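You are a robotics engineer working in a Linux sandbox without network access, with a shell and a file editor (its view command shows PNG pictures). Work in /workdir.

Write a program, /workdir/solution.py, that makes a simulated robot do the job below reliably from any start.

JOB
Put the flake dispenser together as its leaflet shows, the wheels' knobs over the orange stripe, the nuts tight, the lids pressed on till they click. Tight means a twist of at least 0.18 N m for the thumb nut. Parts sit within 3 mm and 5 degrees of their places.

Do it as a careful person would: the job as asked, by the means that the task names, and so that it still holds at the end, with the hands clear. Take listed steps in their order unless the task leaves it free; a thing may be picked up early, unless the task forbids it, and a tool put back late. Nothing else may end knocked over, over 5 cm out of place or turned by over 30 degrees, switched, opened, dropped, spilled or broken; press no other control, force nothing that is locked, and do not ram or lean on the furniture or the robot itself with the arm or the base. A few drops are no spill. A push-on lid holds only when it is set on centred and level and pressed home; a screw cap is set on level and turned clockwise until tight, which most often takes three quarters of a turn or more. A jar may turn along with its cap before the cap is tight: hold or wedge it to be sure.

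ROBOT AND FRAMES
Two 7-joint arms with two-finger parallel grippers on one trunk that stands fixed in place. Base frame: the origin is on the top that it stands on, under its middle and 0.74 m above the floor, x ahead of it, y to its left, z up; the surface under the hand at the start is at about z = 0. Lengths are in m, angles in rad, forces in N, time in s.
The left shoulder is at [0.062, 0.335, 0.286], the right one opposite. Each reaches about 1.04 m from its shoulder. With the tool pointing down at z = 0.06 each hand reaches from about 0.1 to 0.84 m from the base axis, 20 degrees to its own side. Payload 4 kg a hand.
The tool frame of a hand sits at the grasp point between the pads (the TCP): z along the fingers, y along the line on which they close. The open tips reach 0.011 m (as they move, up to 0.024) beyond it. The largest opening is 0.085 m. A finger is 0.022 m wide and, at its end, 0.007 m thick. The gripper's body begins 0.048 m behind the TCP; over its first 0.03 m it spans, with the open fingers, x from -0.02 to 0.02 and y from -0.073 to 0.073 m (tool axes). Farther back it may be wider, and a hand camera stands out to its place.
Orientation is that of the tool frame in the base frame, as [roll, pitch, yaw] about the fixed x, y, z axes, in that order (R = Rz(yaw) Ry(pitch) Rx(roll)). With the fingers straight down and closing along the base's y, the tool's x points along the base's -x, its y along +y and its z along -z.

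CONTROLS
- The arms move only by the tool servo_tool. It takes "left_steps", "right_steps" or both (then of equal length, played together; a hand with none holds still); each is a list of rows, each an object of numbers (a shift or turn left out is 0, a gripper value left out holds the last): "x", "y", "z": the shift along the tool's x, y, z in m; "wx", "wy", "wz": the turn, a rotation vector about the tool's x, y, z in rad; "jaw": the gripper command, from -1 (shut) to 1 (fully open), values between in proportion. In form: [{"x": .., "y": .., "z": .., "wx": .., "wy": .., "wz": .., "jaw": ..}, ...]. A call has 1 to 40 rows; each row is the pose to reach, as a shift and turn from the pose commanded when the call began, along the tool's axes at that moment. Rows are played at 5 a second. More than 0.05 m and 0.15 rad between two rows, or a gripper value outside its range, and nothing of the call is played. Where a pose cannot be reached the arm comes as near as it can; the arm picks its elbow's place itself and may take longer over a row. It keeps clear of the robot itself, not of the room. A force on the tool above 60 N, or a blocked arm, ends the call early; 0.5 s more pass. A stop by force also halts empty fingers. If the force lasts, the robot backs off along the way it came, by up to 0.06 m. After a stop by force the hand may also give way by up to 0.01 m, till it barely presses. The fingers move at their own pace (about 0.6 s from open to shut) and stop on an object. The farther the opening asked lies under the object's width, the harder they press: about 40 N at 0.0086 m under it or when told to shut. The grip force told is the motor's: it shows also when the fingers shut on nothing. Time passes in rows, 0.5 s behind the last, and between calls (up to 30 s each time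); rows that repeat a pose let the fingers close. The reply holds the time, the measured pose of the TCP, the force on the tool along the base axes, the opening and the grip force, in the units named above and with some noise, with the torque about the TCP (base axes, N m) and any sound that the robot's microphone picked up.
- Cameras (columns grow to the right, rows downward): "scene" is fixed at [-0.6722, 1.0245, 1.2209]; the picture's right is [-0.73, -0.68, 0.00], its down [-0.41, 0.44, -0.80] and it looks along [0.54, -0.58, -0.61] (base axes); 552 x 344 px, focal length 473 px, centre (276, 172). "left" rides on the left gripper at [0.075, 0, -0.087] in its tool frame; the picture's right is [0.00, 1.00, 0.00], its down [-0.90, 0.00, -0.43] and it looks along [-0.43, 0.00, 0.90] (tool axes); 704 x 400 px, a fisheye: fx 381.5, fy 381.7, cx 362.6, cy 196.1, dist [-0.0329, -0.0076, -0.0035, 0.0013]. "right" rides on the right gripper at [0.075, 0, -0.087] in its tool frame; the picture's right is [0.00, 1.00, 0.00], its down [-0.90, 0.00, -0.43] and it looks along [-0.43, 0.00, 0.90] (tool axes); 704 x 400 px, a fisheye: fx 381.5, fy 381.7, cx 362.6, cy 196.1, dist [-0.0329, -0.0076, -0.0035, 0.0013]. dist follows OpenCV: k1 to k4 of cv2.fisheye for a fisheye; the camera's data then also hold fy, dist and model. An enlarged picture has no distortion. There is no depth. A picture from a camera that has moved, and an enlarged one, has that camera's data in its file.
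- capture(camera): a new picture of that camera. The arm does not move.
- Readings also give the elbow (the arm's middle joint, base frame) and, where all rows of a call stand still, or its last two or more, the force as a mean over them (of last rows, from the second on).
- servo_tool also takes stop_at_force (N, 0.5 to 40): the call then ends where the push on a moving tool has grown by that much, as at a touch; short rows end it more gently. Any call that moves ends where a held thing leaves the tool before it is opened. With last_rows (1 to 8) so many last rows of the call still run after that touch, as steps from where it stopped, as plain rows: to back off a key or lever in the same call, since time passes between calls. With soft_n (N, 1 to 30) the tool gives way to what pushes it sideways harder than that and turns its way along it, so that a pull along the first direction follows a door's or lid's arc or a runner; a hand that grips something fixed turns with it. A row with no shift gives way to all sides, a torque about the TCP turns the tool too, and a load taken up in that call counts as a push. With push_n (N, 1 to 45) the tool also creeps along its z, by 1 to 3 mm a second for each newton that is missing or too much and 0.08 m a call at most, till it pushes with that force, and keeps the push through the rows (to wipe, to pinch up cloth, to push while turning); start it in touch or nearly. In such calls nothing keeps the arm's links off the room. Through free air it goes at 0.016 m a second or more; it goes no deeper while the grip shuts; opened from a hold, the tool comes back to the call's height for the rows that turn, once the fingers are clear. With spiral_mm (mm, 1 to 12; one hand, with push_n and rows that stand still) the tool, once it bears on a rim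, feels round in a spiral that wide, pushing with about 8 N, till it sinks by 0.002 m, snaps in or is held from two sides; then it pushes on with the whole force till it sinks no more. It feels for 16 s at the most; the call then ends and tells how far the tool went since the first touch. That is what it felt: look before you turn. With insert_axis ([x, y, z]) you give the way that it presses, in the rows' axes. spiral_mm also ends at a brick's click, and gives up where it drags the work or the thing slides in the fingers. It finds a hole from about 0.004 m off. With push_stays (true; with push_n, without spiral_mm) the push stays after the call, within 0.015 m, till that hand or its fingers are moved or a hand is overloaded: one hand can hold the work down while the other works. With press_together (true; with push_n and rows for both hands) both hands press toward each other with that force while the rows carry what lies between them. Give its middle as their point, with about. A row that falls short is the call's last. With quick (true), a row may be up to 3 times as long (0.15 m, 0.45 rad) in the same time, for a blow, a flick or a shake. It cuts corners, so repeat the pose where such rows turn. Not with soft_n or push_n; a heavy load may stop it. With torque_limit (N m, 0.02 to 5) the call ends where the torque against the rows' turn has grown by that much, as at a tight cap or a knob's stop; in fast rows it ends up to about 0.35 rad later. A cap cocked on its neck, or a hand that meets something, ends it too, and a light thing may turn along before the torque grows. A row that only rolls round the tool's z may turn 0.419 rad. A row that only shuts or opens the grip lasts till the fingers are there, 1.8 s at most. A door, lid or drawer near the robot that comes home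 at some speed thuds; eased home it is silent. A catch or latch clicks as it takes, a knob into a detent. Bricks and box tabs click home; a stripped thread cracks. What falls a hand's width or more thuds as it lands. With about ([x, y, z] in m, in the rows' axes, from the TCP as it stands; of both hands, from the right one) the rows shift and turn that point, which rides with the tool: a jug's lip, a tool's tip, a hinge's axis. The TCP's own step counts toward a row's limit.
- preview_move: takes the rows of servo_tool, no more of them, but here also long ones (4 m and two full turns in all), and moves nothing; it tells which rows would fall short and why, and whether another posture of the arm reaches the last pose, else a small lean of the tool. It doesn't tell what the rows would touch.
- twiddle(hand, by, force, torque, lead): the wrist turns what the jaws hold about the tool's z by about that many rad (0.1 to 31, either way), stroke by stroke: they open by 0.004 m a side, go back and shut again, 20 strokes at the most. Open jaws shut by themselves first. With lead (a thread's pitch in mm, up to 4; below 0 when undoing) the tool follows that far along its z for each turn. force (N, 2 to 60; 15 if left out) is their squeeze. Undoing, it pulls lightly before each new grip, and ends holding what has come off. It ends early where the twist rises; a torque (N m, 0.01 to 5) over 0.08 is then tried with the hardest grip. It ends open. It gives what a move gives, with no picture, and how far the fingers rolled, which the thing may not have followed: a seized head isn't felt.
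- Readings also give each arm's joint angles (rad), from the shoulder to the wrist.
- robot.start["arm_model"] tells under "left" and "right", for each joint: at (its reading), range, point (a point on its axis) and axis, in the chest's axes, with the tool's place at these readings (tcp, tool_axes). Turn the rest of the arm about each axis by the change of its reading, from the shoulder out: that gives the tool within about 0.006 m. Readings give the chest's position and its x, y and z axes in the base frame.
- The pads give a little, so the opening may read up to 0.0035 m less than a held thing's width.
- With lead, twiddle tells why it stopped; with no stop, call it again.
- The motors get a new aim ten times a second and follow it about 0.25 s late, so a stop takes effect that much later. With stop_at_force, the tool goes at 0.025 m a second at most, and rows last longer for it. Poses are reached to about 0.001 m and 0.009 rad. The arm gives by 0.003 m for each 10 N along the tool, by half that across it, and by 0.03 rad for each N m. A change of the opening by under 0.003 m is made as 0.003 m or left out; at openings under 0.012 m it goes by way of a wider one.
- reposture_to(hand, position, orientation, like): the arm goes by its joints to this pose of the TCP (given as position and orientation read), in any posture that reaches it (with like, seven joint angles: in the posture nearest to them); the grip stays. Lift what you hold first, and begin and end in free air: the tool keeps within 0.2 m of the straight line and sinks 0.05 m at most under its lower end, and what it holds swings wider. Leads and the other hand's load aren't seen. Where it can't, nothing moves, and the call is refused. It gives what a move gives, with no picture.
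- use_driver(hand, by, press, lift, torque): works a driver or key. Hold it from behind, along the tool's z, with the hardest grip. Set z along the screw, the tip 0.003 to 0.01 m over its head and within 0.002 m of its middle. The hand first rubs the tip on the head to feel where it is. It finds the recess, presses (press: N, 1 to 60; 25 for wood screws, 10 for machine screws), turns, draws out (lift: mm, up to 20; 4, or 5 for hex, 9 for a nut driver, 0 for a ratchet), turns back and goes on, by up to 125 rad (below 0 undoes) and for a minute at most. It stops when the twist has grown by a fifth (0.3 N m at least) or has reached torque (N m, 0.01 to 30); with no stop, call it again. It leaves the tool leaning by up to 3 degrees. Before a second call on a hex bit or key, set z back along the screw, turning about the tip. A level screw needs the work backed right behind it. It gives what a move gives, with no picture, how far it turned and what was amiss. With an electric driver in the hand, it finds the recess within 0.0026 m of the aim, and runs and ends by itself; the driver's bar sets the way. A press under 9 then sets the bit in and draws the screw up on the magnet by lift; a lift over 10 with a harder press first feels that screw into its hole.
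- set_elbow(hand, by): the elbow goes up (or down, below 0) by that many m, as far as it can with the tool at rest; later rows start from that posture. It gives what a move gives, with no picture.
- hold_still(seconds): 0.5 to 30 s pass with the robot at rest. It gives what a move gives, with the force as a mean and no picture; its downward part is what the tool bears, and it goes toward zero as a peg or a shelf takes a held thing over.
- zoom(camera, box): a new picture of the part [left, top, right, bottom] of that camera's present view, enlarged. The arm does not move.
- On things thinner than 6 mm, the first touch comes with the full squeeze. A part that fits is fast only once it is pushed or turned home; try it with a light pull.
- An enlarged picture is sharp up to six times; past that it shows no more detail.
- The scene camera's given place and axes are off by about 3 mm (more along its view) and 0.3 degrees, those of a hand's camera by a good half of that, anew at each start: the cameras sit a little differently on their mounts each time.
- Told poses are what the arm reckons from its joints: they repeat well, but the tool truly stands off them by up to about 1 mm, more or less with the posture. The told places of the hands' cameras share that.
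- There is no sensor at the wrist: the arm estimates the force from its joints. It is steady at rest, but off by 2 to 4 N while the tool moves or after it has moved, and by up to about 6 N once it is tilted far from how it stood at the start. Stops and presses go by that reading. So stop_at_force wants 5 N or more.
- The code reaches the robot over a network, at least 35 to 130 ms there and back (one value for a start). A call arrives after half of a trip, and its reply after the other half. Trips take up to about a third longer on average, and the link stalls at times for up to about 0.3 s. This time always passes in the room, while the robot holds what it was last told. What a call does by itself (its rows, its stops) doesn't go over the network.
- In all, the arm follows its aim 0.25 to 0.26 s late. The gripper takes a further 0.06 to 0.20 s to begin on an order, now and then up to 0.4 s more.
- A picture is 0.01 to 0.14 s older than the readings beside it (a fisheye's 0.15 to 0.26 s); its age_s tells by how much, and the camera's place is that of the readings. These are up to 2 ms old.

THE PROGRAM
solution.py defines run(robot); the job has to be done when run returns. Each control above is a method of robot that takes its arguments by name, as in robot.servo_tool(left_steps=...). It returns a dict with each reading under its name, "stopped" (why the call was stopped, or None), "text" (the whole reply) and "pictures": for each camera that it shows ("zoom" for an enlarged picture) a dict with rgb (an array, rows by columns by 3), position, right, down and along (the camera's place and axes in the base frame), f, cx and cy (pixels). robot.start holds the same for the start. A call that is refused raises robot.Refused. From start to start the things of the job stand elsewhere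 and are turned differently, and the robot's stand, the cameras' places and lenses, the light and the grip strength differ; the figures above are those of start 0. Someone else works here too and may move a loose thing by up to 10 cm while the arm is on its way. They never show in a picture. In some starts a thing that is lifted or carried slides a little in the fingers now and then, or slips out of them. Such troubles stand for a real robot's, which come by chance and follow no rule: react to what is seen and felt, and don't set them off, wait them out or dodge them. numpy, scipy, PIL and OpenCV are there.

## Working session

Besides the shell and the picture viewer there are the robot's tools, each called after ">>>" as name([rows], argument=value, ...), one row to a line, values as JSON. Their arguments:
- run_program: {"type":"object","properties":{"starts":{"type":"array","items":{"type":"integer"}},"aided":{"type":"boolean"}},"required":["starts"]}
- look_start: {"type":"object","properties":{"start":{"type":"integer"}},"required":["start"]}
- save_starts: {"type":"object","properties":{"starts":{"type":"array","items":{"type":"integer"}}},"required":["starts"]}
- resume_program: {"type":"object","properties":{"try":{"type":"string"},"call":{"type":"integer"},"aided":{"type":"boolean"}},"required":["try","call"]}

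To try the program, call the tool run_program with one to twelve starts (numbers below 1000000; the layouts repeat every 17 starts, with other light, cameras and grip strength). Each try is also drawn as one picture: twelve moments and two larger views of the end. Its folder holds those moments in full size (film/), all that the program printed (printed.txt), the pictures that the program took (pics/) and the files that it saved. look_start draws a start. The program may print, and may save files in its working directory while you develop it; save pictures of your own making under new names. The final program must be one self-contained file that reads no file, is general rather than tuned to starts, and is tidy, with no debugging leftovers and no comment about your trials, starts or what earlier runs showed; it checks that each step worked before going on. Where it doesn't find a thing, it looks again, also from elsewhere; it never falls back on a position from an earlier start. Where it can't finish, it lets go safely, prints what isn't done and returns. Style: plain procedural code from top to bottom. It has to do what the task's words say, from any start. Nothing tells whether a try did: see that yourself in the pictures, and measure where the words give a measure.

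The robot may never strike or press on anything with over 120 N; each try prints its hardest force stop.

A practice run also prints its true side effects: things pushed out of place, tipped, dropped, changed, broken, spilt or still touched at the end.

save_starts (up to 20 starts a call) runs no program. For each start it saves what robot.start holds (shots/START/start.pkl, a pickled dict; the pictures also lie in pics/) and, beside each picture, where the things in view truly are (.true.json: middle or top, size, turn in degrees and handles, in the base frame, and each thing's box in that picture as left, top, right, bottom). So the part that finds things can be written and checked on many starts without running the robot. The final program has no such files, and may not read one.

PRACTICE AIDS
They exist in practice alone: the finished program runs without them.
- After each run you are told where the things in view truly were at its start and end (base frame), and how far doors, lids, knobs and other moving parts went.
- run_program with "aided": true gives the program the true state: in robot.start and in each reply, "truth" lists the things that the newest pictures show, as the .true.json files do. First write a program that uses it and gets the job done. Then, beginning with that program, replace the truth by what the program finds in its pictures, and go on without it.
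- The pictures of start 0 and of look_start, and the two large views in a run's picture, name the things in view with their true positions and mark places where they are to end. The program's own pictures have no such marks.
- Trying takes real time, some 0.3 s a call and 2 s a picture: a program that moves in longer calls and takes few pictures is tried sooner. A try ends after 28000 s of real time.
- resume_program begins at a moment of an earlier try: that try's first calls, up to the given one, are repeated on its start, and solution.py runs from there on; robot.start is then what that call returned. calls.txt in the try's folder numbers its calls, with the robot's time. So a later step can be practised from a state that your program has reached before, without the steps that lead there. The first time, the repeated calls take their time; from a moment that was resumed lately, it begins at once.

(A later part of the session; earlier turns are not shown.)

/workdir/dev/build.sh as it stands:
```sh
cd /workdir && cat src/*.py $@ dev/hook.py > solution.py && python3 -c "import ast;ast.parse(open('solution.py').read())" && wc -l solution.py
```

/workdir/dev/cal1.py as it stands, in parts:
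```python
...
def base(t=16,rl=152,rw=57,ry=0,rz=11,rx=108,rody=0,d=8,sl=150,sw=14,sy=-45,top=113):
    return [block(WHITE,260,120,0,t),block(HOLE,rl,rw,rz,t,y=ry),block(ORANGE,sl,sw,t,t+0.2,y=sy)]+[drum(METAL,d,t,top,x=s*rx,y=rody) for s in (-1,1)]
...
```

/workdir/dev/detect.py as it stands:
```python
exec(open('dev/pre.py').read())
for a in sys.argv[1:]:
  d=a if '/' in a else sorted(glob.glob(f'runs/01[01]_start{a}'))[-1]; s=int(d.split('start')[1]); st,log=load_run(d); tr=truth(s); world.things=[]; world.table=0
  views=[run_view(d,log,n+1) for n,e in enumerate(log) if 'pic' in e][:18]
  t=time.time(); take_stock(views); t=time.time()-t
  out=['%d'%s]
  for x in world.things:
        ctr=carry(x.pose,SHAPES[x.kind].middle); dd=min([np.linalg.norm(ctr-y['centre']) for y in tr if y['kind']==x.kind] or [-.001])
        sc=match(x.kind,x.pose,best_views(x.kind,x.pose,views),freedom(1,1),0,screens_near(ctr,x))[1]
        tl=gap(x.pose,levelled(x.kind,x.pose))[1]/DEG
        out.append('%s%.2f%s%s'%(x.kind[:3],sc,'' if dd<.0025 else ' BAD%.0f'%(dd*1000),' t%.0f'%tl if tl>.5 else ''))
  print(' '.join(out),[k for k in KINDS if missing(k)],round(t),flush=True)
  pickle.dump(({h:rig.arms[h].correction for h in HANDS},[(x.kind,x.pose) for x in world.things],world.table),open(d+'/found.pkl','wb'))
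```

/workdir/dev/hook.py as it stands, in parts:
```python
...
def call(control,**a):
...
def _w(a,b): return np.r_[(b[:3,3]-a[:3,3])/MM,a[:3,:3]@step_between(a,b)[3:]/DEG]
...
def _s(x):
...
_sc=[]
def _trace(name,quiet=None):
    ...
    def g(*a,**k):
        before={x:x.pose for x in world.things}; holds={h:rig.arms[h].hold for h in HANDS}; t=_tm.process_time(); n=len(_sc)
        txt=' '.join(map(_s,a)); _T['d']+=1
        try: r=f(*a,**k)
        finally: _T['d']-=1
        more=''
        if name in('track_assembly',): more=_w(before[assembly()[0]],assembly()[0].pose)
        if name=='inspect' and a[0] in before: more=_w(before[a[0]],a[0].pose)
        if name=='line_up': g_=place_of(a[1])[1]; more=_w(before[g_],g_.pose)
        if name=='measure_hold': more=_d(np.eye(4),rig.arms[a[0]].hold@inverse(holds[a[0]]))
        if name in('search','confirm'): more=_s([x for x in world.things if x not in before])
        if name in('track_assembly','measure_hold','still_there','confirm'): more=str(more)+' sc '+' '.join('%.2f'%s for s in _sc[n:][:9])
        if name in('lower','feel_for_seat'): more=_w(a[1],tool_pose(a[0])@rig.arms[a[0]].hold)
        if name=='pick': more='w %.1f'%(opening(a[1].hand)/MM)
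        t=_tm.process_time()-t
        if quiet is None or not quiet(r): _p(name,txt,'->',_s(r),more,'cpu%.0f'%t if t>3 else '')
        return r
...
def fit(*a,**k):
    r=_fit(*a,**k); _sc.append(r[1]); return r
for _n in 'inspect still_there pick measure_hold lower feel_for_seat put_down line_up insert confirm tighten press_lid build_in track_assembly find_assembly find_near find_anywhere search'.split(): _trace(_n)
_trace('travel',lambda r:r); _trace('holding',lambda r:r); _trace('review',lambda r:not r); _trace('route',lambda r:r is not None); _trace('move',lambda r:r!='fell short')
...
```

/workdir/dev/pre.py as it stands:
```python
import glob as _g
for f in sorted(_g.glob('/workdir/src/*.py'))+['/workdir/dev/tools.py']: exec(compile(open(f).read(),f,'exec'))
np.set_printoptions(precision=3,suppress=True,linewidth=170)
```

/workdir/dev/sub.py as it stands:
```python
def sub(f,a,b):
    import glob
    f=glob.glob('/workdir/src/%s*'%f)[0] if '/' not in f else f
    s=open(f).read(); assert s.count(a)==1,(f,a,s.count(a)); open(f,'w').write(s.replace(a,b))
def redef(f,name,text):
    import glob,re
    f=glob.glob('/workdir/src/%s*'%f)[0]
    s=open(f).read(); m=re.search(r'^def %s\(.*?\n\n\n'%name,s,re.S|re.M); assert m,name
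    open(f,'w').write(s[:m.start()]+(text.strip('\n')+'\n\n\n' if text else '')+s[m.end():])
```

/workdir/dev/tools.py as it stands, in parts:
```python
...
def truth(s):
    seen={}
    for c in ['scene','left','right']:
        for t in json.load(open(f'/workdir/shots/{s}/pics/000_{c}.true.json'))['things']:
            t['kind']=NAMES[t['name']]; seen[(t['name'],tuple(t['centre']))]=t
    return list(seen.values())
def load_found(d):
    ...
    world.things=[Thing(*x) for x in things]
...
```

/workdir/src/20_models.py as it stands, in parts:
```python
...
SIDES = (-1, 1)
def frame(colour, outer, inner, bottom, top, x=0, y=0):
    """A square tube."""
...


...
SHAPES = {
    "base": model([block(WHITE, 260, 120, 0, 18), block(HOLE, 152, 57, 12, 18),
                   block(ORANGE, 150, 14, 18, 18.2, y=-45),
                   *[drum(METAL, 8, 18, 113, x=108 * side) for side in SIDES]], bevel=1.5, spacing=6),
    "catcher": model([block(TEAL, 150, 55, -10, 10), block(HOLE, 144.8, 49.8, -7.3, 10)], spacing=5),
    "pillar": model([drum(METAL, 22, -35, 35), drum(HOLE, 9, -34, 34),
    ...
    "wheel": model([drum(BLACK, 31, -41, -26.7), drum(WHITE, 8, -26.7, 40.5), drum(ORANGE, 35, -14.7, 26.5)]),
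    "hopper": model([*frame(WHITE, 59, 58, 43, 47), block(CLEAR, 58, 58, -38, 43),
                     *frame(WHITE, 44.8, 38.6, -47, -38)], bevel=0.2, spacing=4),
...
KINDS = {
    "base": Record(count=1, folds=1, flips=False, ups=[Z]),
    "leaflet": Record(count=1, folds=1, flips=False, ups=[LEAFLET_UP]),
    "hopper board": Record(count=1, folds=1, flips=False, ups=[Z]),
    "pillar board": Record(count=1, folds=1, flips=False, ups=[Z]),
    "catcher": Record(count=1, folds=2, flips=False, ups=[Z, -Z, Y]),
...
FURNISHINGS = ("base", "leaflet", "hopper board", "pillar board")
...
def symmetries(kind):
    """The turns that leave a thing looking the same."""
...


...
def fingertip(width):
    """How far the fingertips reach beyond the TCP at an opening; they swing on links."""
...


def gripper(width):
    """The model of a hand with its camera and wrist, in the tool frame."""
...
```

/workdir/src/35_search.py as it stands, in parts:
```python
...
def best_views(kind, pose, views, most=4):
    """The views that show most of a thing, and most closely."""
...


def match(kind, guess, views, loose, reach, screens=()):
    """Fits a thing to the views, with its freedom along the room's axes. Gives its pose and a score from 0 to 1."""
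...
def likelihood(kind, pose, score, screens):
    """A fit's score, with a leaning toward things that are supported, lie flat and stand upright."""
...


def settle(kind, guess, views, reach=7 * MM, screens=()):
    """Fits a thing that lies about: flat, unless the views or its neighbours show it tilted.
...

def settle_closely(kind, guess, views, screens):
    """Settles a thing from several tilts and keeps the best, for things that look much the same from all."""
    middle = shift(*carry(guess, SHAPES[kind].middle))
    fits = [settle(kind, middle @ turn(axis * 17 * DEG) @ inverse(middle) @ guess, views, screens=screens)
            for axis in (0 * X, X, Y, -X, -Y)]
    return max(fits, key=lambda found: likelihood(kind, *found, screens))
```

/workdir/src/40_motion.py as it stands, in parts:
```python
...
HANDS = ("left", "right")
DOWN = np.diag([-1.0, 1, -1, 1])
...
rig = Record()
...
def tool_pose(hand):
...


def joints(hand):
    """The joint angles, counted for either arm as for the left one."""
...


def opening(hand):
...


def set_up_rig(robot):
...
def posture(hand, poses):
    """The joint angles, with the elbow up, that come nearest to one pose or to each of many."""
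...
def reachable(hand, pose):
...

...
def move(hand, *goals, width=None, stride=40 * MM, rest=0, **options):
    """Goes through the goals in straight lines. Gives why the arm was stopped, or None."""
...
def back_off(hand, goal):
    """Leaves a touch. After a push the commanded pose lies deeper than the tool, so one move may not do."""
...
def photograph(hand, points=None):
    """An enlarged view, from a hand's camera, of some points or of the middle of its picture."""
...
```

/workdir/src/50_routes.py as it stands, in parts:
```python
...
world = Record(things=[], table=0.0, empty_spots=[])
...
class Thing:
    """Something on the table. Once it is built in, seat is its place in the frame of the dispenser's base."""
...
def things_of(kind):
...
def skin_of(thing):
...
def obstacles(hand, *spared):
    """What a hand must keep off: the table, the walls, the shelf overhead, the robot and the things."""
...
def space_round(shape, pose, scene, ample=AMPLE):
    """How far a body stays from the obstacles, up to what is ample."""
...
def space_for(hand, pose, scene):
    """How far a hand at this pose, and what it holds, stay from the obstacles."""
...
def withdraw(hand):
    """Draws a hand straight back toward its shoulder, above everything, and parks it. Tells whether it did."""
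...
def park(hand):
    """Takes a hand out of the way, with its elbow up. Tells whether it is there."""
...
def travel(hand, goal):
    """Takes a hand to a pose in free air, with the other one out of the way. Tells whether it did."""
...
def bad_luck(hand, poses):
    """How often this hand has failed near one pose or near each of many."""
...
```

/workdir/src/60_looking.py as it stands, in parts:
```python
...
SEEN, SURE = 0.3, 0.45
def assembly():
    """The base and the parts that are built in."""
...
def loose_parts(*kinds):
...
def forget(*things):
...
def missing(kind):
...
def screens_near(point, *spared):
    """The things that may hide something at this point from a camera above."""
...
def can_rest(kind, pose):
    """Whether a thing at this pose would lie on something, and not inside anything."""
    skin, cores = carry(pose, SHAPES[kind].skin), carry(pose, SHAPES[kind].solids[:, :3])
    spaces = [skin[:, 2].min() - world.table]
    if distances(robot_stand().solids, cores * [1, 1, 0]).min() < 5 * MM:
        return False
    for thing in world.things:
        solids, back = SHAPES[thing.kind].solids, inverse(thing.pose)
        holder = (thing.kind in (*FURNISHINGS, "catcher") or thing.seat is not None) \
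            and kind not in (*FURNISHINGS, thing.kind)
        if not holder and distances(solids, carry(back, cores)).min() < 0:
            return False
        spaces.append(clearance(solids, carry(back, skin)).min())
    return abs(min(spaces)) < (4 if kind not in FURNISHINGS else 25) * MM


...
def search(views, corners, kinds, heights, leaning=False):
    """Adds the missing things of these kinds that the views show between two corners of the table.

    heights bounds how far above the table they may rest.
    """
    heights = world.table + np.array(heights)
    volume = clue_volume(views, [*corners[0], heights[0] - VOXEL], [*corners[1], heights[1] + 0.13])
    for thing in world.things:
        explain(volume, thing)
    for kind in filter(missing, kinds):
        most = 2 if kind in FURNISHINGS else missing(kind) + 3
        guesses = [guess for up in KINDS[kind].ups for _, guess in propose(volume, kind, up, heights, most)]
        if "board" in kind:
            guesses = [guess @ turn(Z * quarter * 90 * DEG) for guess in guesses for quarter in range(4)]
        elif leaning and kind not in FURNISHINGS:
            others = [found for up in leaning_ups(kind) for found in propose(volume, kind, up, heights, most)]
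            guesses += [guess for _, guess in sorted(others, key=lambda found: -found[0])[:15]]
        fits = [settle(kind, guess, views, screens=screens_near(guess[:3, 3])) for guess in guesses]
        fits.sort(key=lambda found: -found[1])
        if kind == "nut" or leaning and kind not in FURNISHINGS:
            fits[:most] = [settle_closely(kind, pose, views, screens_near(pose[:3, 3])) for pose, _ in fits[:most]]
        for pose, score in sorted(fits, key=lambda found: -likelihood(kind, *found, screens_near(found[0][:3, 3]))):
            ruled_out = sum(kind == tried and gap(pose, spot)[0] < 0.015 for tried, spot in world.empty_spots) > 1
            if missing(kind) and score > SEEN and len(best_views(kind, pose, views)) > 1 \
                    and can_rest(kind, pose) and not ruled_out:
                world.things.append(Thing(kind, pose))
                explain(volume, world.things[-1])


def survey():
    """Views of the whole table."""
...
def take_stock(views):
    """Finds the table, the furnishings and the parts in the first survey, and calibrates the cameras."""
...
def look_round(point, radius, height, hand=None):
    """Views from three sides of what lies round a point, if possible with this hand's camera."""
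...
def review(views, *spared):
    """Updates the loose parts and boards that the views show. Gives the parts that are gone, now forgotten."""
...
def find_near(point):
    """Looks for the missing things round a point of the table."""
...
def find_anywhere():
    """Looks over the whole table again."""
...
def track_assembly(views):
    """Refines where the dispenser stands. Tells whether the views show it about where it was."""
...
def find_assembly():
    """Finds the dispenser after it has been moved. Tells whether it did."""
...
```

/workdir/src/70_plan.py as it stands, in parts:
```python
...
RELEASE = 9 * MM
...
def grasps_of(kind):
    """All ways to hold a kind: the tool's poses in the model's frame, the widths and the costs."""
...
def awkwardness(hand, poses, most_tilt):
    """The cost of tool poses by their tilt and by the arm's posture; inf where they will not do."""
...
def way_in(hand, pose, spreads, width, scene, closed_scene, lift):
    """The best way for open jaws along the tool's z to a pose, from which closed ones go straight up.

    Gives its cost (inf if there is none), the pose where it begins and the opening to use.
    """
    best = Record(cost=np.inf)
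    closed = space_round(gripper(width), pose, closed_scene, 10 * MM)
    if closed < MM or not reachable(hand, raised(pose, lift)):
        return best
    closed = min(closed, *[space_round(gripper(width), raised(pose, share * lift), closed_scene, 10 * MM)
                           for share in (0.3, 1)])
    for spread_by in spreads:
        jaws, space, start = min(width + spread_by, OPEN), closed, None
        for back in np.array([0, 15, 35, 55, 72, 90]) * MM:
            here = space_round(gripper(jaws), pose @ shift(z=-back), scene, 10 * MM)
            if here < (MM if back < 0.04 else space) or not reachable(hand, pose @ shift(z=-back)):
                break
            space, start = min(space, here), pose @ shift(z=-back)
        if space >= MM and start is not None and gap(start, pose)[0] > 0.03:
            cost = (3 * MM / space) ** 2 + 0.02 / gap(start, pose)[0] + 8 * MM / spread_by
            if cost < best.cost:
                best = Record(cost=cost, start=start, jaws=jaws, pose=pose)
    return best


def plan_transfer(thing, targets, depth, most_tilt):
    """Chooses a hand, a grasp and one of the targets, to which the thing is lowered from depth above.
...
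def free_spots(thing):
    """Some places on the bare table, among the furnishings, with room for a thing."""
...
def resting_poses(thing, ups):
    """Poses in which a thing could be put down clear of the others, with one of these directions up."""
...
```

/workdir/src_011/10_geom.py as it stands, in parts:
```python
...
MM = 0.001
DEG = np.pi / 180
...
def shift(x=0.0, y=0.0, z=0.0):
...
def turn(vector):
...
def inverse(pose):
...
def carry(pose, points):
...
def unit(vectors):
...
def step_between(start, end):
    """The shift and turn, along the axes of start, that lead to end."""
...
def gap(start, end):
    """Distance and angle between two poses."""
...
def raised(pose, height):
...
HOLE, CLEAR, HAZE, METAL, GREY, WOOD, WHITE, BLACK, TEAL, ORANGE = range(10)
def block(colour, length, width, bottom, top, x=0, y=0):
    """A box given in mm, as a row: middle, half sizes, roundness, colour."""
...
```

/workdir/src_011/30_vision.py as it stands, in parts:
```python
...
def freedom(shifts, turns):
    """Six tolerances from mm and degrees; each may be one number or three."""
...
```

View /workdir/v/a.png

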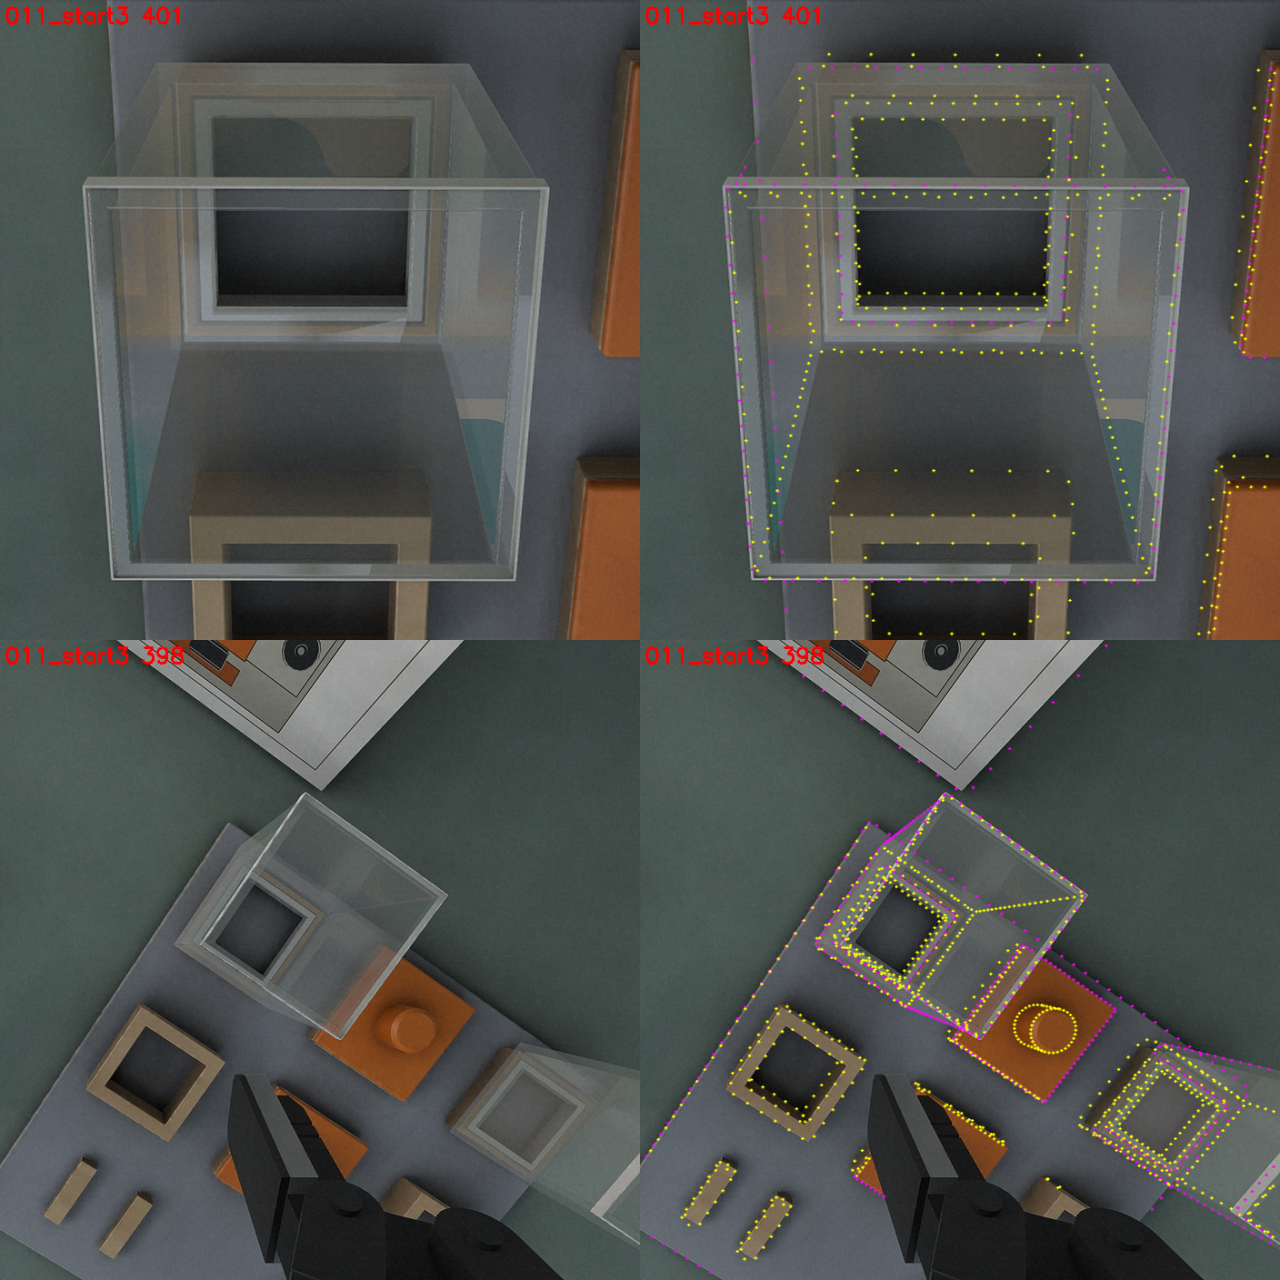

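```bash
cd /workdir && python3 - <<'E'
exec(open('dev/sub.py').read())
sub('20','frame(WHITE, 59, 58, 43, 47), block(CLEAR, 58, 58, -38, 43)','frame(WHITE, 59.3, 58.3, 43.5, 47), block(CLEAR, 58, 58, -38, 43.5)')
redef('35','settle_closely','''
def settle_closely(kind, guess, views, screens):
    """Settles a thing from several tilts and heights and keeps the likeliest, as some look much the same."""
    views, middle = best_views(kind, guess, views), shift(*carry(guess, SHAPES[kind].middle))
    tilts = [tilt * DEG * carry(turn(Z * heading * DEG), X)
             for tilt in (20, 45)[:1 + (kind == "nut")] for heading in range(0, 360, 60)]
    starts = [middle @ turn(tilt) @ inverse(middle) @ guess for tilt in tilts]
    starts += [raised(guess, rise * MM) for rise in (0, -4, 4)]
    fits = [match(kind, start, views, freedom(8, 15), 5 * MM, screens) for start in starts]
    fits.sort(key=lambda found: -found[1])
    fits = [settle(kind, start, views, 3 * MM, screens) for start in [pose for pose, _ in fits[:2]] + starts[-3:]]
    return max(fits, key=lambda found: likelihood(kind, *found, screens))
''')
sub('60','''if kind == "nut" or leaning and kind not in FURNISHINGS:''','''if kind in ("nut", "hopper") or leaning and kind not in FURNISHINGS:''')
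E
cat > src/80_job.py <<'E'
# ---------------------------------------------------------------- handling one part

def jaws(hand, width):
    move(hand, rig.arms[hand].aim, width=width, rest=1)


def inspect(thing, hand):
    """Measures a loose part and its neighbours from close by. Tells whether the part is where it was."""
    shape = SHAPES[thing.kind]
    middle = carry(thing.pose, shape.middle)
    views = look_round(middle, shape.radius + 0.06, max(0.22, 2.4 * shape.radius), hand)
    if len(views) < 2:
        return True
    gone = review(views, thing)
    pose, score = settle_closely(thing.kind, thing.pose, views, screens_near(middle, thing))
    if score > SURE:
        thing.pose = pose
    else:
        world.empty_spots.append((thing.kind, thing.pose))
        gone.append(thing)
        forget(thing)
    if gone:
        find_near(gone[-1].pose[:3, 3])
    return thing in world.things


def still_there(thing, hand):
    """Whether one more picture, just before the grasp, shows the thing unmoved."""
    view, screens = photograph(hand, skin_of(thing)), screens_near(thing.pose[:3, 3], thing)
    pose, score = match(thing.kind, thing.pose, [view], freedom([4, 4, 0.3], [0.3, 0.3, 4]), 4 * MM, screens)
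    return score > SEEN and gap(pose, thing.pose)[0] < 3 * MM


def holding(hand):
    """Whether the hand still has its part. If that is lost, looks for it below."""
    arm = rig.arms[hand]
    if arm.held and (arm.slipped or opening(hand) < arm.width - 8 * MM):
        arm.held, arm.slipped, point = None, False, arm.aim[:3, 3]
        move(hand, raised(arm.aim, np.clip(world.table + 0.31 - point[2], 0, 0.06)), width=arm.width + RELEASE)
        find_near(point)
    return bool(arm.held)


def grip(thing, plan):
    """Closes the fingers on a thing and eases it off its support. Tells whether it is between them."""
    hand, arm = plan.hand, rig.arms[plan.hand]
    jaws(hand, 0)
    if abs(opening(hand) - plan.width) < 4 * MM:
        aside, _, deeper = step_between(plan.source.pose, tool_pose(hand))[:3]
        arm.hold, arm.width, arm.slipped = shift(-aside, 0, -deeper) @ plan.hold, plan.width, False
        if not move(hand, raised(arm.aim, 0.025), stop_at_force=30) or arm.slipped:
            arm.held = thing.kind
            forget(thing)
            return True
    jaws(hand, plan.source.jaws)
    return False


def pick(thing, plan):
    """Takes a thing and lifts it. Tells whether it is in the hand."""
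    hand, way, arm = plan.hand, plan.source, rig.arms[plan.hand]
    if not travel(hand, way.start):
        return False
    jaws(hand, way.jaws)
    if still_there(thing, hand):
        move(hand, way.pose, stop_at_force=10)
        if gap(arm.aim, way.pose)[0] < 3 * MM and grip(thing, plan):
            move(hand, raised(arm.aim, 0.06))
            return holding(hand)
        back_off(hand, way.start)
    arm.mishaps.append(way.pose)
    find_near(thing.pose[:3, 3])
    return False


def measure_hold(hand, view, screens=()):
    """Measures how the part sits in the fingers, where it may have slid or swung."""
    arm, tool = rig.arms[hand], tool_pose(hand)
    bare = Record(**{**vars(view), "screens": [*view.screens[:2], *screens]})
    pieces = [(SHAPES[arm.held], arm.hold)]
    pose, score = fit(pieces, tool, [bare], freedom([0.6, 0.5, 0.3], [0.4, 0.6, 0.4]), 3 * MM)
    score = max(score + 0.06, SEEN)
    for swing, drop in product((0, -14, 14, -30, 30, -48, 48), (0, 8 * MM, -8 * MM)):
        if abs(swing) < 20 or score < 0.65:
            guess = raised(tool, -drop) @ turn(Y * swing * DEG)
            slid, slid_score = fit(pieces, guess, [bare], freedom([6, 0.5, 6], [0.5, 10, 0.5]), 7 * MM)
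            if slid_score > score:
                pose, score = slid, slid_score
    arm.hold = inverse(tool) @ pose @ arm.hold


def too_high(hand, place):
    """How far the held part is above a pose."""
    return (tool_pose(hand) @ rig.arms[hand].hold)[2, 3] - place[2, 3]


def lower(hand, place):
    """Lowers the held part toward a pose till it bears on something."""
    move(hand, raised(place, -4 * MM) @ inverse(rig.arms[hand].hold), stop_at_force=8)


def let_go(hand, back):
    """Opens the fingers a little and draws the hand back by so much."""
    arm = rig.arms[hand]
    arm.held = None
    jaws(hand, arm.width + RELEASE)
    back_off(hand, arm.aim @ shift(z=-back))


def put_down(hand, way, place):
    """Sets the held part down on the table. Tells whether the hand is empty."""
    arm = rig.arms[hand]
    if travel(hand, raised(way.pose, 0.04)) and holding(hand):
        measure_hold(hand, photograph(hand, carry(raised(place, 0.04), SHAPES[arm.held].skin)))
        move(hand, raised(place, 0.015) @ inverse(arm.hold), stop_at_force=10) or lower(hand, place)
        if holding(hand) and too_high(hand, place) < 0.012:
            world.things.append(Thing(arm.held, tool_pose(hand) @ arm.hold))
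            let_go(hand, way.back)
        elif arm.held:
            back_off(hand, raised(way.pose, 0.04))
    return not holding(hand)


def set_aside(hand):
    """Puts the held part down on any free spot, or at the worst on whatever is below it."""
    arm, scene = rig.arms[hand], obstacles(hand)
    places = resting_poses(Thing(arm.held, None), KINDS[arm.held].ups)
    costs = awkwardness(hand, places @ inverse(arm.hold), 80 * DEG)
    for place in places[np.argsort(costs)[:min(np.isfinite(costs).sum(), 30)]]:
        way = way_in(hand, place @ inverse(arm.hold), [RELEASE], arm.width, scene, scene, 0.04)
        if np.isfinite(way.cost) and not bad_luck(hand, way.pose):
            if put_down(hand, way, place):
                return
            arm.mishaps.append(way.pose)
    park(hand)
    move(hand, raised(arm.aim, world.table - arm.aim[2, 3]), stop_at_force=8)
    if holding(hand):
        world.things.append(Thing(arm.held, tool_pose(hand) @ arm.hold))
        let_go(hand, 0.09)


E
cat > src/90_run.py <<'E'
# ---------------------------------------------------------------- the job

# The leaflet's steps: the part, the part that guides it, its place in the base's frame (where x is
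# not zero, there is one on either side) and how far above that it first meets the dispenser, in mm.
# A nut's place is at the top of its thread.
STEPS = [("catcher", "base", (0, 0, 22), 6), ("pillar", "base", (108, 0, 53), 96),
         ("plate", "base", (0, 0, 92), 26), ("nut", "base", (108, 0, 111.5), 11),
         ("chute", "plate", (45, 0, 113), 18), ("wheel", "chute", (45, -6, 118), 48),
         ("hopper", "chute", (45, 0, 186), 9), ("lid", "hopper", (45, 0, 240.5), 7)]
THREAD_PITCH, THREAD_LENGTH, TIGHT = 1.25, 7.5 * MM, 0.3


def place_of(step):
    """Where a step's part has to go, by the part that guides it; and that part."""
    guide = min([part for part in assembly() if part.kind == step.guide],
                key=lambda part: 0 if part.seat is None else gap(part.seat, step.seat)[0])
    return guide.pose @ (step.seat if guide.seat is None else inverse(guide.seat) @ step.seat), guide


def in_place(kind, pose, place, sunk=0.0):
    """Whether a part sits at a place, or at most by so much below it."""
    for same in symmetries(kind):
        miss = step_between(raised(place, np.clip(pose[2, 3] - place[2, 3], -sunk, 0)) @ same, pose)
        if np.linalg.norm(miss[:3]) < 2.8 * MM and np.linalg.norm(miss[3:6 if KINDS[kind].folds else 5]) < 4 * DEG:
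            return True
    return False


def plan_step(thing, step):
    return plan_transfer(thing, place_of(step)[0] @ symmetries(step.kind), step.depth, 50 * DEG)


def plan_detour(thing, step, stops=2):
    """Plans to put a part down where it can be taken afresh, so that it gets to its seat after so many stops."""
    ups = KINDS[thing.kind].ups
    for left, resting in enumerate([ups[:1], ups][:stops]):
        targets = resting_poses(thing, resting)
        for _ in range(8):
            plan = len(targets) and plan_transfer(thing, targets, 0.01, 80 * DEG)
            if not plan:
                break
            pose, thing.pose = thing.pose, plan.target.pose @ plan.hold
            onward = left and plan_detour(thing, step, left) or plan_step(thing, step)
            misses = np.array([gap(target, thing.pose) for target in targets])
            targets, thing.pose = targets[(misses > (0.01, 0.6)).any(1)], pose
            if onward:
                return plan
    return None


def photograph_assembly(hand):
    return photograph(hand, np.vstack([skin_of(part) for part in assembly()]))


def line_up(hand, step, same):
    """Brings the held part to just above its seat, by pictures. Tells whether it is there.

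    same is the turn, among those that leave the part looking the same, with which it goes in.
    """
    arm, shape, scene = rig.arms[hand], SHAPES[step.kind], obstacles(hand)
    place, guide = place_of(step)
    top = max(skin_of(part)[:, 2].max() for part in assembly() if part.kind != step.kind)
    height = max(step.depth, top - carry(place, shape.skin)[:, 2].min()) + 0.025
    over = raised(place @ same, height) @ inverse(arm.hold)
    beside = [shift(*0.07 * side * unit(over[:3, 1] * [1, 1, 0])) @ over for side in SIDES]
    beside = [pose for pose in beside if reachable(hand, pose) and space_for(hand, pose, scene) > 15 * MM]
    views = []
    for pose in sorted(beside, key=lambda pose: gap(arm.aim, pose)[0])[:1] + [over]:
        arrived = travel(hand, pose)
        if not holding(hand):
            return False
        views += [photograph_assembly(hand)] if arrived else []
    if not arrived:
        return False
    measure_hold(hand, views[-1])
    if not track_assembly(views):
        find_assembly()
        return False
    place = place_of(step)[0] @ same
    if space_round(gripper(arm.width), place @ inverse(arm.hold), obstacles(hand)) < -MM:
        return False
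    if move(hand, *[raised(place, rise) @ inverse(arm.hold) for rise in (height, step.depth + 0.014)],
            stop_at_force=10):
        return False
    view = photograph(hand, np.vstack([carry(pose, shape.skin) for pose in (place, arm.aim @ arm.hold)]))
    if guide.seat is not None:
        guide.pose = match(guide.kind, guide.pose, [*views, view], freedom([1, 1, 0.02], [0.01, 0.01, 1]), 3 * MM,
                           screens_near(place[:3, 3], guide))[0]
    measure_hold(hand, view)
    return not move(hand, raised(place_of(step)[0] @ same, step.depth + 6 * MM) @ inverse(arm.hold), stop_at_force=10)


def sink(hand, step, place):
    """Lowers the held part into its seat, feeling for it where it meets a rim. Tells whether it got there."""
    arm = rig.arms[hand]
    lower(hand, place)
    for spiral in ({}, {"spiral_mm": 4}):
        if 2.5 * MM < too_high(hand, place) < step.depth + 5 * MM and not arm.slipped:
            move(hand, arm.aim, rest=3, push_n=10, insert_axis=(-arm.aim[2, :3]).tolist(), **spiral)
    if not holding(hand):
        return False
    view = photograph(hand, carry(arm.aim @ arm.hold, SHAPES[step.kind].skin))
    measure_hold(hand, view, screens_near(place[:3, 3]))
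    return too_high(hand, place) < 2.5 * MM and gap(tool_pose(hand) @ arm.hold, place)[1] < 4.5 * DEG


def insert(plan, step):
    """Puts the held part into its seat. Tells whether it went all the way."""
    hand, arm = plan.hand, rig.arms[plan.hand]
    same = inverse(place_of(step)[0]) @ plan.target.pose @ plan.hold
    for _ in range(3):
        if holding(hand) and line_up(hand, step, same):
            place = place_of(step)[0] @ same
            if sink(hand, step, place):
                return True
            if arm.held:
                back_off(hand, raised(arm.aim, step.depth + 0.02 - too_high(hand, place)))
    if holding(hand):
        arm.mishaps.append(plan.target.pose)
    return False


def look_at_seat(hand, kind, place):
    """Looks for the part that was just left at a place. Gives it, as yet a loose thing, or None."""
    screens, shape = screens_near(place[:3, 3]), SHAPES[kind]
    view = photograph(hand, carry(place, shape.skin))
    pose, score = match(kind, place, [view], freedom([1.5, 1.5, 0.02], [0.01, 0.01, 2]), 3 * MM, screens)
    if score < SURE + 0.1 or not in_place(kind, pose, place):
        views = look_round(place[:3, 3], shape.radius + 0.04, min(0.22, 0.42 - place[2, 3]), hand)
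        pose, score = max([match(kind, place, views, freedom(*loose), reach * MM, screens)
                           for *loose, reach in ((1.5, 1, 3), (8, 10, 8))], key=lambda found: found[1])
    if score < SEEN:
        find_near(place[:3, 3])
        return None
    world.things.append(Thing(kind, pose))
    return world.things[-1]


def stand_over(part, rise, width, roll):
    """Brings a hand, fingers down, to where their tips are by rise above a part's middle.

    The wrist's roll is chosen near the one given. Gives the hand, or None if neither gets there.
    """
    for _ in range(3):
        options = []
        for hand in HANDS:
            scene = obstacles(hand)
            for yaw in np.arange(12) * 30 * DEG:
                pose = shift(*part.pose[:3, 3] + Z * (rise + fingertip(width))) @ turn(Z * yaw) @ DOWN
                if space_round(gripper(max(width, opening(hand))), pose, scene) > 8 * MM:
                    effort = gap(rig.arms[hand].aim, pose)[0] + abs(posture(hand, pose)[6] - roll)
                    options.append((awkwardness(hand, pose, 1) + effort, hand, pose))
        _, hand, pose = min(options, key=lambda option: option[0], default=(0, None, None))
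        if hand and travel(hand, pose):
            before = part.pose
            if not track_assembly([photograph_assembly(hand)]):
                find_assembly()
            elif not move(hand, shift(*(part.pose - before)[:3, 3]) @ pose, width=width, rest=3):
                return hand
    return None


def tighten(nut):
    """Runs a nut that sits on its thread down till it is tight. Tells whether it is."""
    hand = stand_over(nut, 0.035, 42 * MM, -1.2)
    if not hand:
        return False
    arm = rig.arms[hand]
    above, roll, stopped = arm.aim, joints(hand)[6], None
    around = shift(*nut.pose[:3, 3] + Z * (fingertip(28 * MM) - 3.5 * MM) - above[:3, 3]) @ above
    for rise in (0.018, 0):
        stopped = stopped or move(hand, raised(around, rise), stop_at_force=10)
    for _ in range(4):
        stopped = stopped or call("twiddle", hand=hand, by=20, force=20, torque=TIGHT, lead=THREAD_PITCH)["stopped"]
    arm.aim = tool_pose(hand)
    back_off(hand, raised(arm.aim, 0.07))
    move(hand, *[arm.aim @ turn(Z * share * (roll - joints(hand)[6])) for share in (0.5, 1)])
    forget(nut)
    home = raised(assembly()[0].pose @ nut.seat, -THREAD_LENGTH)
    seen = look_at_seat(hand, "nut", home)
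    if seen and in_place("nut", seen.pose, home) and "torque asked" in (stopped or ""):
        seen.pose, seen.seat = home, raised(nut.seat, -THREAD_LENGTH)
        return True
    return False


def press_home(lid):
    """Presses on a lid's knob with shut fingers, harder and harder, till it clicks. Tells whether it did."""
    hand = None if rig.clicked else stand_over(lid, 0.035, 0, 0)
    if hand:
        above = rig.arms[hand].aim
        knob = shift(*lid.pose[:3, 3] + Z * (fingertip(0) + 13 * MM) - above[:3, 3]) @ above
        if not move(hand, raised(knob, 8 * MM), stop_at_force=10):
            move(hand, raised(knob, -6 * MM), stop_at_force=6)
            for force in (15, 25, 35, 45):
                if not rig.clicked and tool_pose(hand)[2, 3] > knob[2, 3] - 5 * MM:
                    move(hand, rig.arms[hand].aim, rest=7, push_n=force)
        back_off(hand, above)
    return rig.clicked


def fasten(thing, step):
    """Counts a part that sits in its place as built in, once it is fast. Tells whether it is."""
    place = place_of(step)[0]
    thing.seat = step.seat
    if step.kind == "nut":
        thing.pose = raised(place, min(thing.pose[2, 3] - place[2, 3], 0))
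        fast = tighten(thing)
    else:
        thing.pose = place
        fast = step.kind != "lid" or press_home(thing)
    thing.seat = step.seat if fast else None
    return fast


def bring(step, candidates):
    """Takes the handiest of these parts to a step's seat, or at least one stage nearer to it."""
    options = [(plan_step(thing, step), thing) for thing in candidates]
    plan, thing = min(options, key=lambda option: option[0].cost if option[0] else np.inf)
    if not inspect(thing, plan and plan.hand):
        return
    direct = plan_step(thing, step)
    plan = direct or plan_detour(thing, step)
    rig.clicked = False
    if not plan or not pick(thing, plan):
        return
    if not direct:
        put_down(plan.hand, plan.target, plan.target.pose @ plan.hold)
    elif insert(plan, step):
        let_go(plan.hand, plan.target.back)
        look_at_seat(plan.hand, step.kind, place_of(step)[0])
    if holding(plan.hand):
        set_aside(plan.hand)


def build_in(step):
    """Does one step of the leaflet for one part. Tells whether it is done."""
    rig.clicked = False
    for _ in range(10):
        if not loose_parts(step.kind):
            find_anywhere()
        seated = [thing for thing in loose_parts(step.kind)
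                  if in_place(step.kind, thing.pose, place_of(step)[0], THREAD_LENGTH * (step.kind == "nut"))]
        if seated and fasten(seated[0], step):
            return True
        if loose_parts(step.kind) and not (seated and step.kind == "nut"):
            in_the_way = [thing for thing in loose_parts(step.kind) if gap(thing.pose, place_of(step)[0])[0] < 0.04]
            bring(step, in_the_way or loose_parts(step.kind))
    return False


def leaflet_steps(base):
    """One step for each part, in the leaflet's order."""
    steps = []
    for kind, guide, (x, y, z), depth in STEPS:
        seats = [shift(side * x * MM, y * MM, z * MM) @ turn(-X * 90 * DEG * (kind == "wheel"))
                 for side in SIDES[:KINDS[kind].count]]
        steps += [Record(kind=kind, guide=guide, seat=seat, depth=depth * MM)
                  for seat in sorted(seats, key=lambda seat: -(base.pose @ seat)[1, 3])]
    return steps


def run(robot):
    set_up_rig(robot)
    for hand in HANDS:
        withdraw(hand)
    take_stock(survey())
    if missing("base"):
        take_stock(survey())
    if missing("base"):
        print("Nothing is done: the dispenser's base was not found.")
        return
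    steps = leaflet_steps(things_of("base")[0])
    while steps and build_in(steps[0]):
        steps.pop(0)
    for hand in HANDS:
        park(hand)
    if steps:
        print("Not done:", ", ".join(step.kind for step in steps))
E
python3 - <<'E'
exec(open('/workdir/dev/sub.py').read())
sub('70','best = Record(cost=cost, start=start, jaws=jaws, pose=pose)','best = Record(cost=cost, start=start, back=gap(start, pose)[0], jaws=jaws, pose=pose)')
h='/workdir/dev/hook.py'
sub(h,"if name in('search','confirm'): more=_s([x for x in world.things if x not in before])","if name=='search': more=_s([x for x in world.things if x not in before]); txt=''\n        if name=='look_at_seat' and r: more=_w(a[2],r.pose)")
sub(h,"'still_there','confirm'): more=str(more)+' sc '+' '.join('%.2f'%s for s in _sc[n:][:9])","'still_there','look_at_seat'): more=str(more)+' sc %.2f/%.2f'%(_sc[n],max(_sc[n:]))")
sub(h,"if name in('lower','feel_for_seat'): more=_w(a[1],tool_pose(a[0])@rig.arms[a[0]].hold)","if name in('lower','sink'): more=_w(a[-1],tool_pose(a[0])@rig.arms[a[0]].hold)")
sub(h,"'inspect still_there pick measure_hold lower feel_for_seat put_down line_up insert confirm tighten press_lid build_in","'inspect still_there pick measure_hold lower sink put_down set_aside line_up look_at_seat tighten press_home reposture build_in")
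sub(h,"if name=='inspect' and a[0] in before: more=_w(before[a[0]],a[0].pose)","if name=='inspect' and a[0] in before: more=str(_w(before[a[0]],a[0].pose))+' tilt %.0f'%(np.arccos(np.clip(a[0].pose[2,2],-1,1))/DEG)")
E
cat > dev/plantest.py <<'E'
exec(open('dev/pre.py').read())
def tl(T): return round(np.arccos(np.clip(-T[2,2],-1,1))/DEG)
def ds(p): return '%s%.0f'%(p.hand[0],p.cost)+(' t%d/%d'%(tl(p.source.pose),tl(p.target.pose)) if tl(p.source.pose)+tl(p.target.pose) else '')
for a in sys.argv[1:]:
  d=a if '/' in a else sorted(glob.glob(f'runs/01[01]_start{a}'))[-1]; load_found(d); out=[a]; T=time.time()
  for step in leaflet_steps(things_of('base')[0]):
            options = [(plan_step(thing, step), thing) for thing in loose_parts(step.kind)]
            plan, thing = min(options, key=lambda option: option[0].cost if option[0] else np.inf)
            s=step.kind[:3]+' '
            for _ in range(3):
              if not plan:
                p=plan_detour(thing,step); s+='DET '+(ds(p) if p else 'NONE')+' '
                if not p: break
                thing.pose=p.target.pose@p.hold; plan=plan_step(thing,step)
            out.append(s+(ds(plan) if plan else 'NONE'))
            thing.pose=place_of(step)[0]; thing.seat=step.seat
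  print('|'.join(out),round(time.time()-T),flush=True)
E
python3 dev/detect.py 0 5 6 8 9 10 > /tmp/a.txt & python3 dev/detect.py 11 13 14 15 16 27 > /tmp/b.txt; wait; cat /tmp/a.txt /tmp/b.txt | sed -e 's/ [a-z]*0\.[6-9][0-9]\( BAD\| t\)/&/g; s/lea0... \(BAD[0-9]* \)\?//' | grep -o '^[0-9]*\|[a-z]*0\.[0-9]* \(BAD[0-9]*\|t[0-9]\+\)\|\[.*' | tr '\n' ' '
```

```text
0 [] 88 5 [] 85 6 chu0.75 BAD3 [] 86 8 hop0.72 t11 [] 91 9 lid0.74 t13 hop0.47 BAD141 [] 83 10 nut0.87 t38 [] 89 11 whe0.68 BAD3 whe0.71 t14 hop0.77 BAD4 [] 94 13 [] 84 14 nut0.56 t15 [] 86 15 [] 86 16 [] 83 27 bas0.75 t1 nut0.72 t37 [] 91 
```

```bash
cd /workdir && (python3 dev/plantest.py 0 5 6 8 9 10 > /tmp/a.txt & python3 dev/plantest.py 11 13 14 15 16 27 > /tmp/b.txt; wait; cat /tmp/a.txt /tmp/b.txt)
```

```text
0|cat r8|pil r24 t60/30|pil DET l18 t30/60 l4|pla l3|nut r5|nut r5|chu r3|chu r3|whe l7|whe l8 t15/0|hop r3|hop r3|lid r4|lid r7 29
5|cat r8|pil r4|pil l6 t15/15|pla l3|nut r4|nut l7 t15/15|chu r4|chu DET l7 t15/15 DET l17 t15/75 l3|whe r7 t15/0|whe l10 t15/0|hop r3|hop r3|lid r4|lid r7 8
6|cat r8|pil l3|pil r4|pla l3|nut r5|nut l7 t15/15|chu DET r15 t30/60 l3|chu DET r7 l16 t60/30|whe l6|whe l10 t15/0|hop r3|hop l17 t45/45|lid r4|lid r4 6
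8|cat r8|pil l3|pil r3|pla l3|nut r4|nut r5|chu r3|chu l4|whe DET l6 l6|whe DET NONE NONE|hop r3|hop r4 t11/0|lid r4|lid r7 t15/15 26
9|cat r8|pil l5 t15/15|pil l5 t15/15|pla l3|nut r5|nut l8|chu r3|chu r3|whe l6|whe l7 t15/0|hop r3|hop DET r14 t30/60 l3|lid r4|lid r5 t13/0 3
10|cat r8|pil l3|pil l4|pla l3|nut l4|nut r15 t22/30|chu r3|chu l4|whe r9 t15/15|whe DET l6 l6|hop r3|hop r3|lid r4|lid r7 t15/15 12
11|cat r10|pil r4|pil l5 t15/15|pla l5|nut r7|nut l8 t15/15|chu r3|chu r4|whe l7|whe r9 t20/0|hop r3|hop DET r13 t30/60 r3|lid r4|lid l4 9
13|cat r9|pil r4|pil l6 t15/15|pla l5|nut r5|nut r5|chu r4|chu r17 t45/45|whe l6|whe l8|hop r3|hop r3|lid r4|lid r5 3
14|cat r8|pil l3|pil r7 t15/15|pla r5|nut r4|nut l8 t15/15|chu r3|chu r3|whe l6|whe l8|hop r3|hop DET r15 t15/75 r3|lid r4|lid r4 3
15|cat r8|pil l3|pil r19 t60/30|pla l3|nut r5|nut r6|chu r3|chu r3|whe l7|whe l8 t15/0|hop r3|hop DET r14 t30/60 r3|lid r4|lid l5 4
16|cat l8|pil l3|pil r4|pla l3|nut l4|nut l10 t15/15|chu r4|chu DET r16 t15/75 l3|whe l6|whe l8 t15/0|hop r3|hop r3|lid r4|lid l5 4
27|cat r10|pil r3|pil r4|pla r4|nut r4|nut r11 t25/30|chu r3|chu r6 t15/15|whe r12 t15/33|whe DET r12 t33/30 l21 t21/33|hop r3|hop r3|lid r5|lid r7 t15/15 18
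```

```bash
cd /workdir && cat > /tmp/p.py <<'E'
exec(open('dev/pre.py').read())
for s in (0,5,6,8,9,10,11,13,14,15,16,27):
    d=sorted(glob.glob(f'runs/01[01]_start{s}'))[-1]; load_found(d); tz=[t for t in truth(s) if t['kind']=='base'][0]['centre'][2]-.057
    print(s,[round((things_of(k)[0].pose[2,3]-tz)*1000,1).item() for k in('base','hopper board','pillar board')],end='; ')
print()
load_found('runs/010_start8')
steps=leaflet_steps(things_of('base')[0])
for step in steps[:8]:
    th=loose_parts(step.kind)[0]; th.pose=place_of(step)[0]; th.seat=step.seat
holds,widths,costs=grasps_of('wheel')
def tl(T): return round(np.arccos(np.clip(-T[2,2],-1,1))/DEG)
def count(P,th,end,tilt):
    for h in HANDS:
        poses=(P@symmetries('wheel'))[None]@holds[:,None]; c=awkwardness(h,poses,tilt*DEG); sc=obstacles(h),obstacles(h,th)
        ok=[(round(c[g,k]+costs[g],1).item(),int(g),tl(poses[g,k])) for g,k in zip(*np.nonzero(c<14)) if np.isfinite(way_in(h,poses[g,k],[RELEASE] if end else [.02,.008],widths[g],sc[end],sc[1],.078 if end else .1).cost)]
        print(P[:3,3],P[:3,2],h,(c<14).sum(),len(ok),sorted(ok)[:6])
for th in loose_parts('wheel'): count(th.pose,th,0,80)
for st in steps[8:10]: count(place_of(st)[0],th,1,50)
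print(np.array(free_spots(th)))
E
python3 /tmp/p.py
```

```text
0 [0.7, -0.0, -0.2]; 5 [0.6, 0.5, -1.7]; 6 [1.4, 1.0, -0.0]; 8 [0.5, 0.6, 0.2]; 9 [0.5, 0.4, -0.8]; 10 [0.3, -0.1, -0.7]; 11 [0.9, -0.3, -0.5]; 13 [0.4, -0.1, -0.8]; 14 [0.7, 0.9, -0.4]; 15 [0.2, -0.3, -0.2]; 16 [0.2, 0.7, -0.3]; 27 [1.2, 0.5, -0.4]; 
[ 0.215 -0.277  0.023] [ 0.998 -0.061  0.   ] left 945 18 [(2.1, 110, 0), (2.9, 18, 21), (3.2, 109, 15), (3.2, 131, 0), (3.5, 155, 0), (3.5, 176, 0)]
[ 0.215 -0.277  0.023] [ 0.998 -0.061  0.   ] right 942 15 [(3.0, 0, 30), (3.4, 17, 30), (3.8, 17, 33), (4.2, 154, 15), (4.5, 34, 30), (4.6, 33, 33)]
[ 0.206 -0.417  0.023] [ 0.998 -0.062 -0.   ] left 595 0 []
[ 0.206 -0.417  0.023] [ 0.998 -0.062 -0.   ] right 945 0 []
[ 0.236 -0.013  0.115] [-0.029 -1.    -0.   ] left 520 57 [(2.0, 36, 0), (2.2, 20, 15), (2.3, 71, 0), (2.4, 30, 15), (2.6, 48, 0), (2.8, 64, 0)]
[ 0.236 -0.013  0.115] [-0.029 -1.    -0.   ] right 519 67 [(2.1, 48, 0), (2.4, 30, 15), (2.4, 64, 0), (2.8, 36, 0), (3.2, 71, 0), (3.3, 30, 21)]
[ 0.326 -0.016  0.115] [-0.029 -1.    -0.   ] left 577 75 [(2.1, 36, 0), (2.3, 20, 15), (2.4, 30, 15), (2.4, 48, 0), (2.4, 71, 0), (2.7, 64, 0)]
[ 0.326 -0.016  0.115] [-0.029 -1.    -0.   ] right 564 64 [(2.1, 48, 0), (2.4, 30, 15), (2.4, 64, 0), (2.5, 36, 0), (2.9, 71, 0), (3.2, 20, 15)]
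[[ 0.54  -0.4   -0.003]
 [ 0.4   -0.16  -0.003]
 [ 0.54   0.28  -0.003]
 [ 0.32  -0.16  -0.003]
 [ 0.54   0.2   -0.003]
 [ 0.18  -0.14  -0.003]
 [ 0.16   0.16  -0.003]
 [ 0.48  -0.44  -0.003]]
```

```bash
cd /workdir && python3 - <<'E'
exec(open('/workdir/dev/sub.py').read())
sub('60','(4 if kind not in FURNISHINGS else 25) * MM','(6.5 if kind not in FURNISHINGS else 25) * MM')
sub('90','''def photograph_assembly(hand):''','''def make_room(thing, step):
    """Moves a neighbour away that keeps the hand from a thing or from its seat."""
    ends = thing.pose, place_of(step)[0]
    neighbours = sorted(loose_parts(), key=lambda part: min(gap(part.pose, end)[0] for end in ends))
    for neighbour in neighbours[1:5]:
        forget(neighbour)
        helps = plan_step(thing, step) or plan_detour(thing, step)
        world.things.append(neighbour)
        if helps and inspect(neighbour, None):
            for ups in KINDS[neighbour.kind].ups[:1], KINDS[neighbour.kind].ups:
                targets = [pose for pose in resting_poses(neighbour, ups) if gap(pose, neighbour.pose)[0] > 0.1]
                plan = targets and plan_transfer(neighbour, np.array(targets), 0.01, 80 * DEG)
                if plan:
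                    shift_part(neighbour, plan)
                    return


def photograph_assembly(hand):''')
redef('90','bring','''
def bring(step, candidates):
    """Takes the handiest of these parts to a step's seat, or at least one stage nearer to it."""
    options = [(plan_step(thing, step), thing) for thing in candidates]
    if not any(plan for plan, _ in options):
        options = [(plan_detour(thing, step), thing) for thing in candidates]
    plan, thing = min(options, key=lambda option: option[0].cost if option[0] else np.inf)
    if not inspect(thing, plan and plan.hand):
        return
    plan, rig.clicked = plan_step(thing, step), False
    if not plan:
        detour = plan_detour(thing, step)
        if detour:
            shift_part(thing, detour)
        else:
            make_room(thing, step)
    elif pick(thing, plan):
        if insert(plan, step):
            let_go(plan.hand, plan.target.back)
            look_at_seat(plan.hand, step.kind, place_of(step)[0])
        elif holding(plan.hand):
            set_aside(plan.hand)
''')
open('/workdir/src/80_job.py','a').write('''def shift_part(thing, plan):
    """Takes a loose part to another place on the table."""
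    if pick(thing, plan) and not put_down(plan.hand, plan.target, plan.target.pose @ plan.hold):
        set_aside(plan.hand)


''')
sub('/workdir/dev/hook.py',"set_aside line_up","set_aside make_room line_up")
E
python3 dev/detect.py 9 11; sh dev/build.sh
```

```text
9 bas0.74 lea0.52 BAD5 hop0.64 pil0.64 cat0.79 pla0.88 chu0.73 chu0.66 lid0.83 lid0.74 t13 whe0.70 whe0.67 nut0.85 nut0.84 hop0.71 hop0.47 BAD141 pil0.76 pil0.74 [] 81
11 bas0.75 hop0.58 pil0.61 lea0.74 BAD9 cat0.70 pla0.90 chu0.78 chu0.68 lid0.87 lid0.85 whe0.68 BAD3 whe0.71 t14 nut0.71 nut0.61 hop0.77 BAD4 hop0.68 pil0.75 pil0.71 [] 88
1904 solution.py
```

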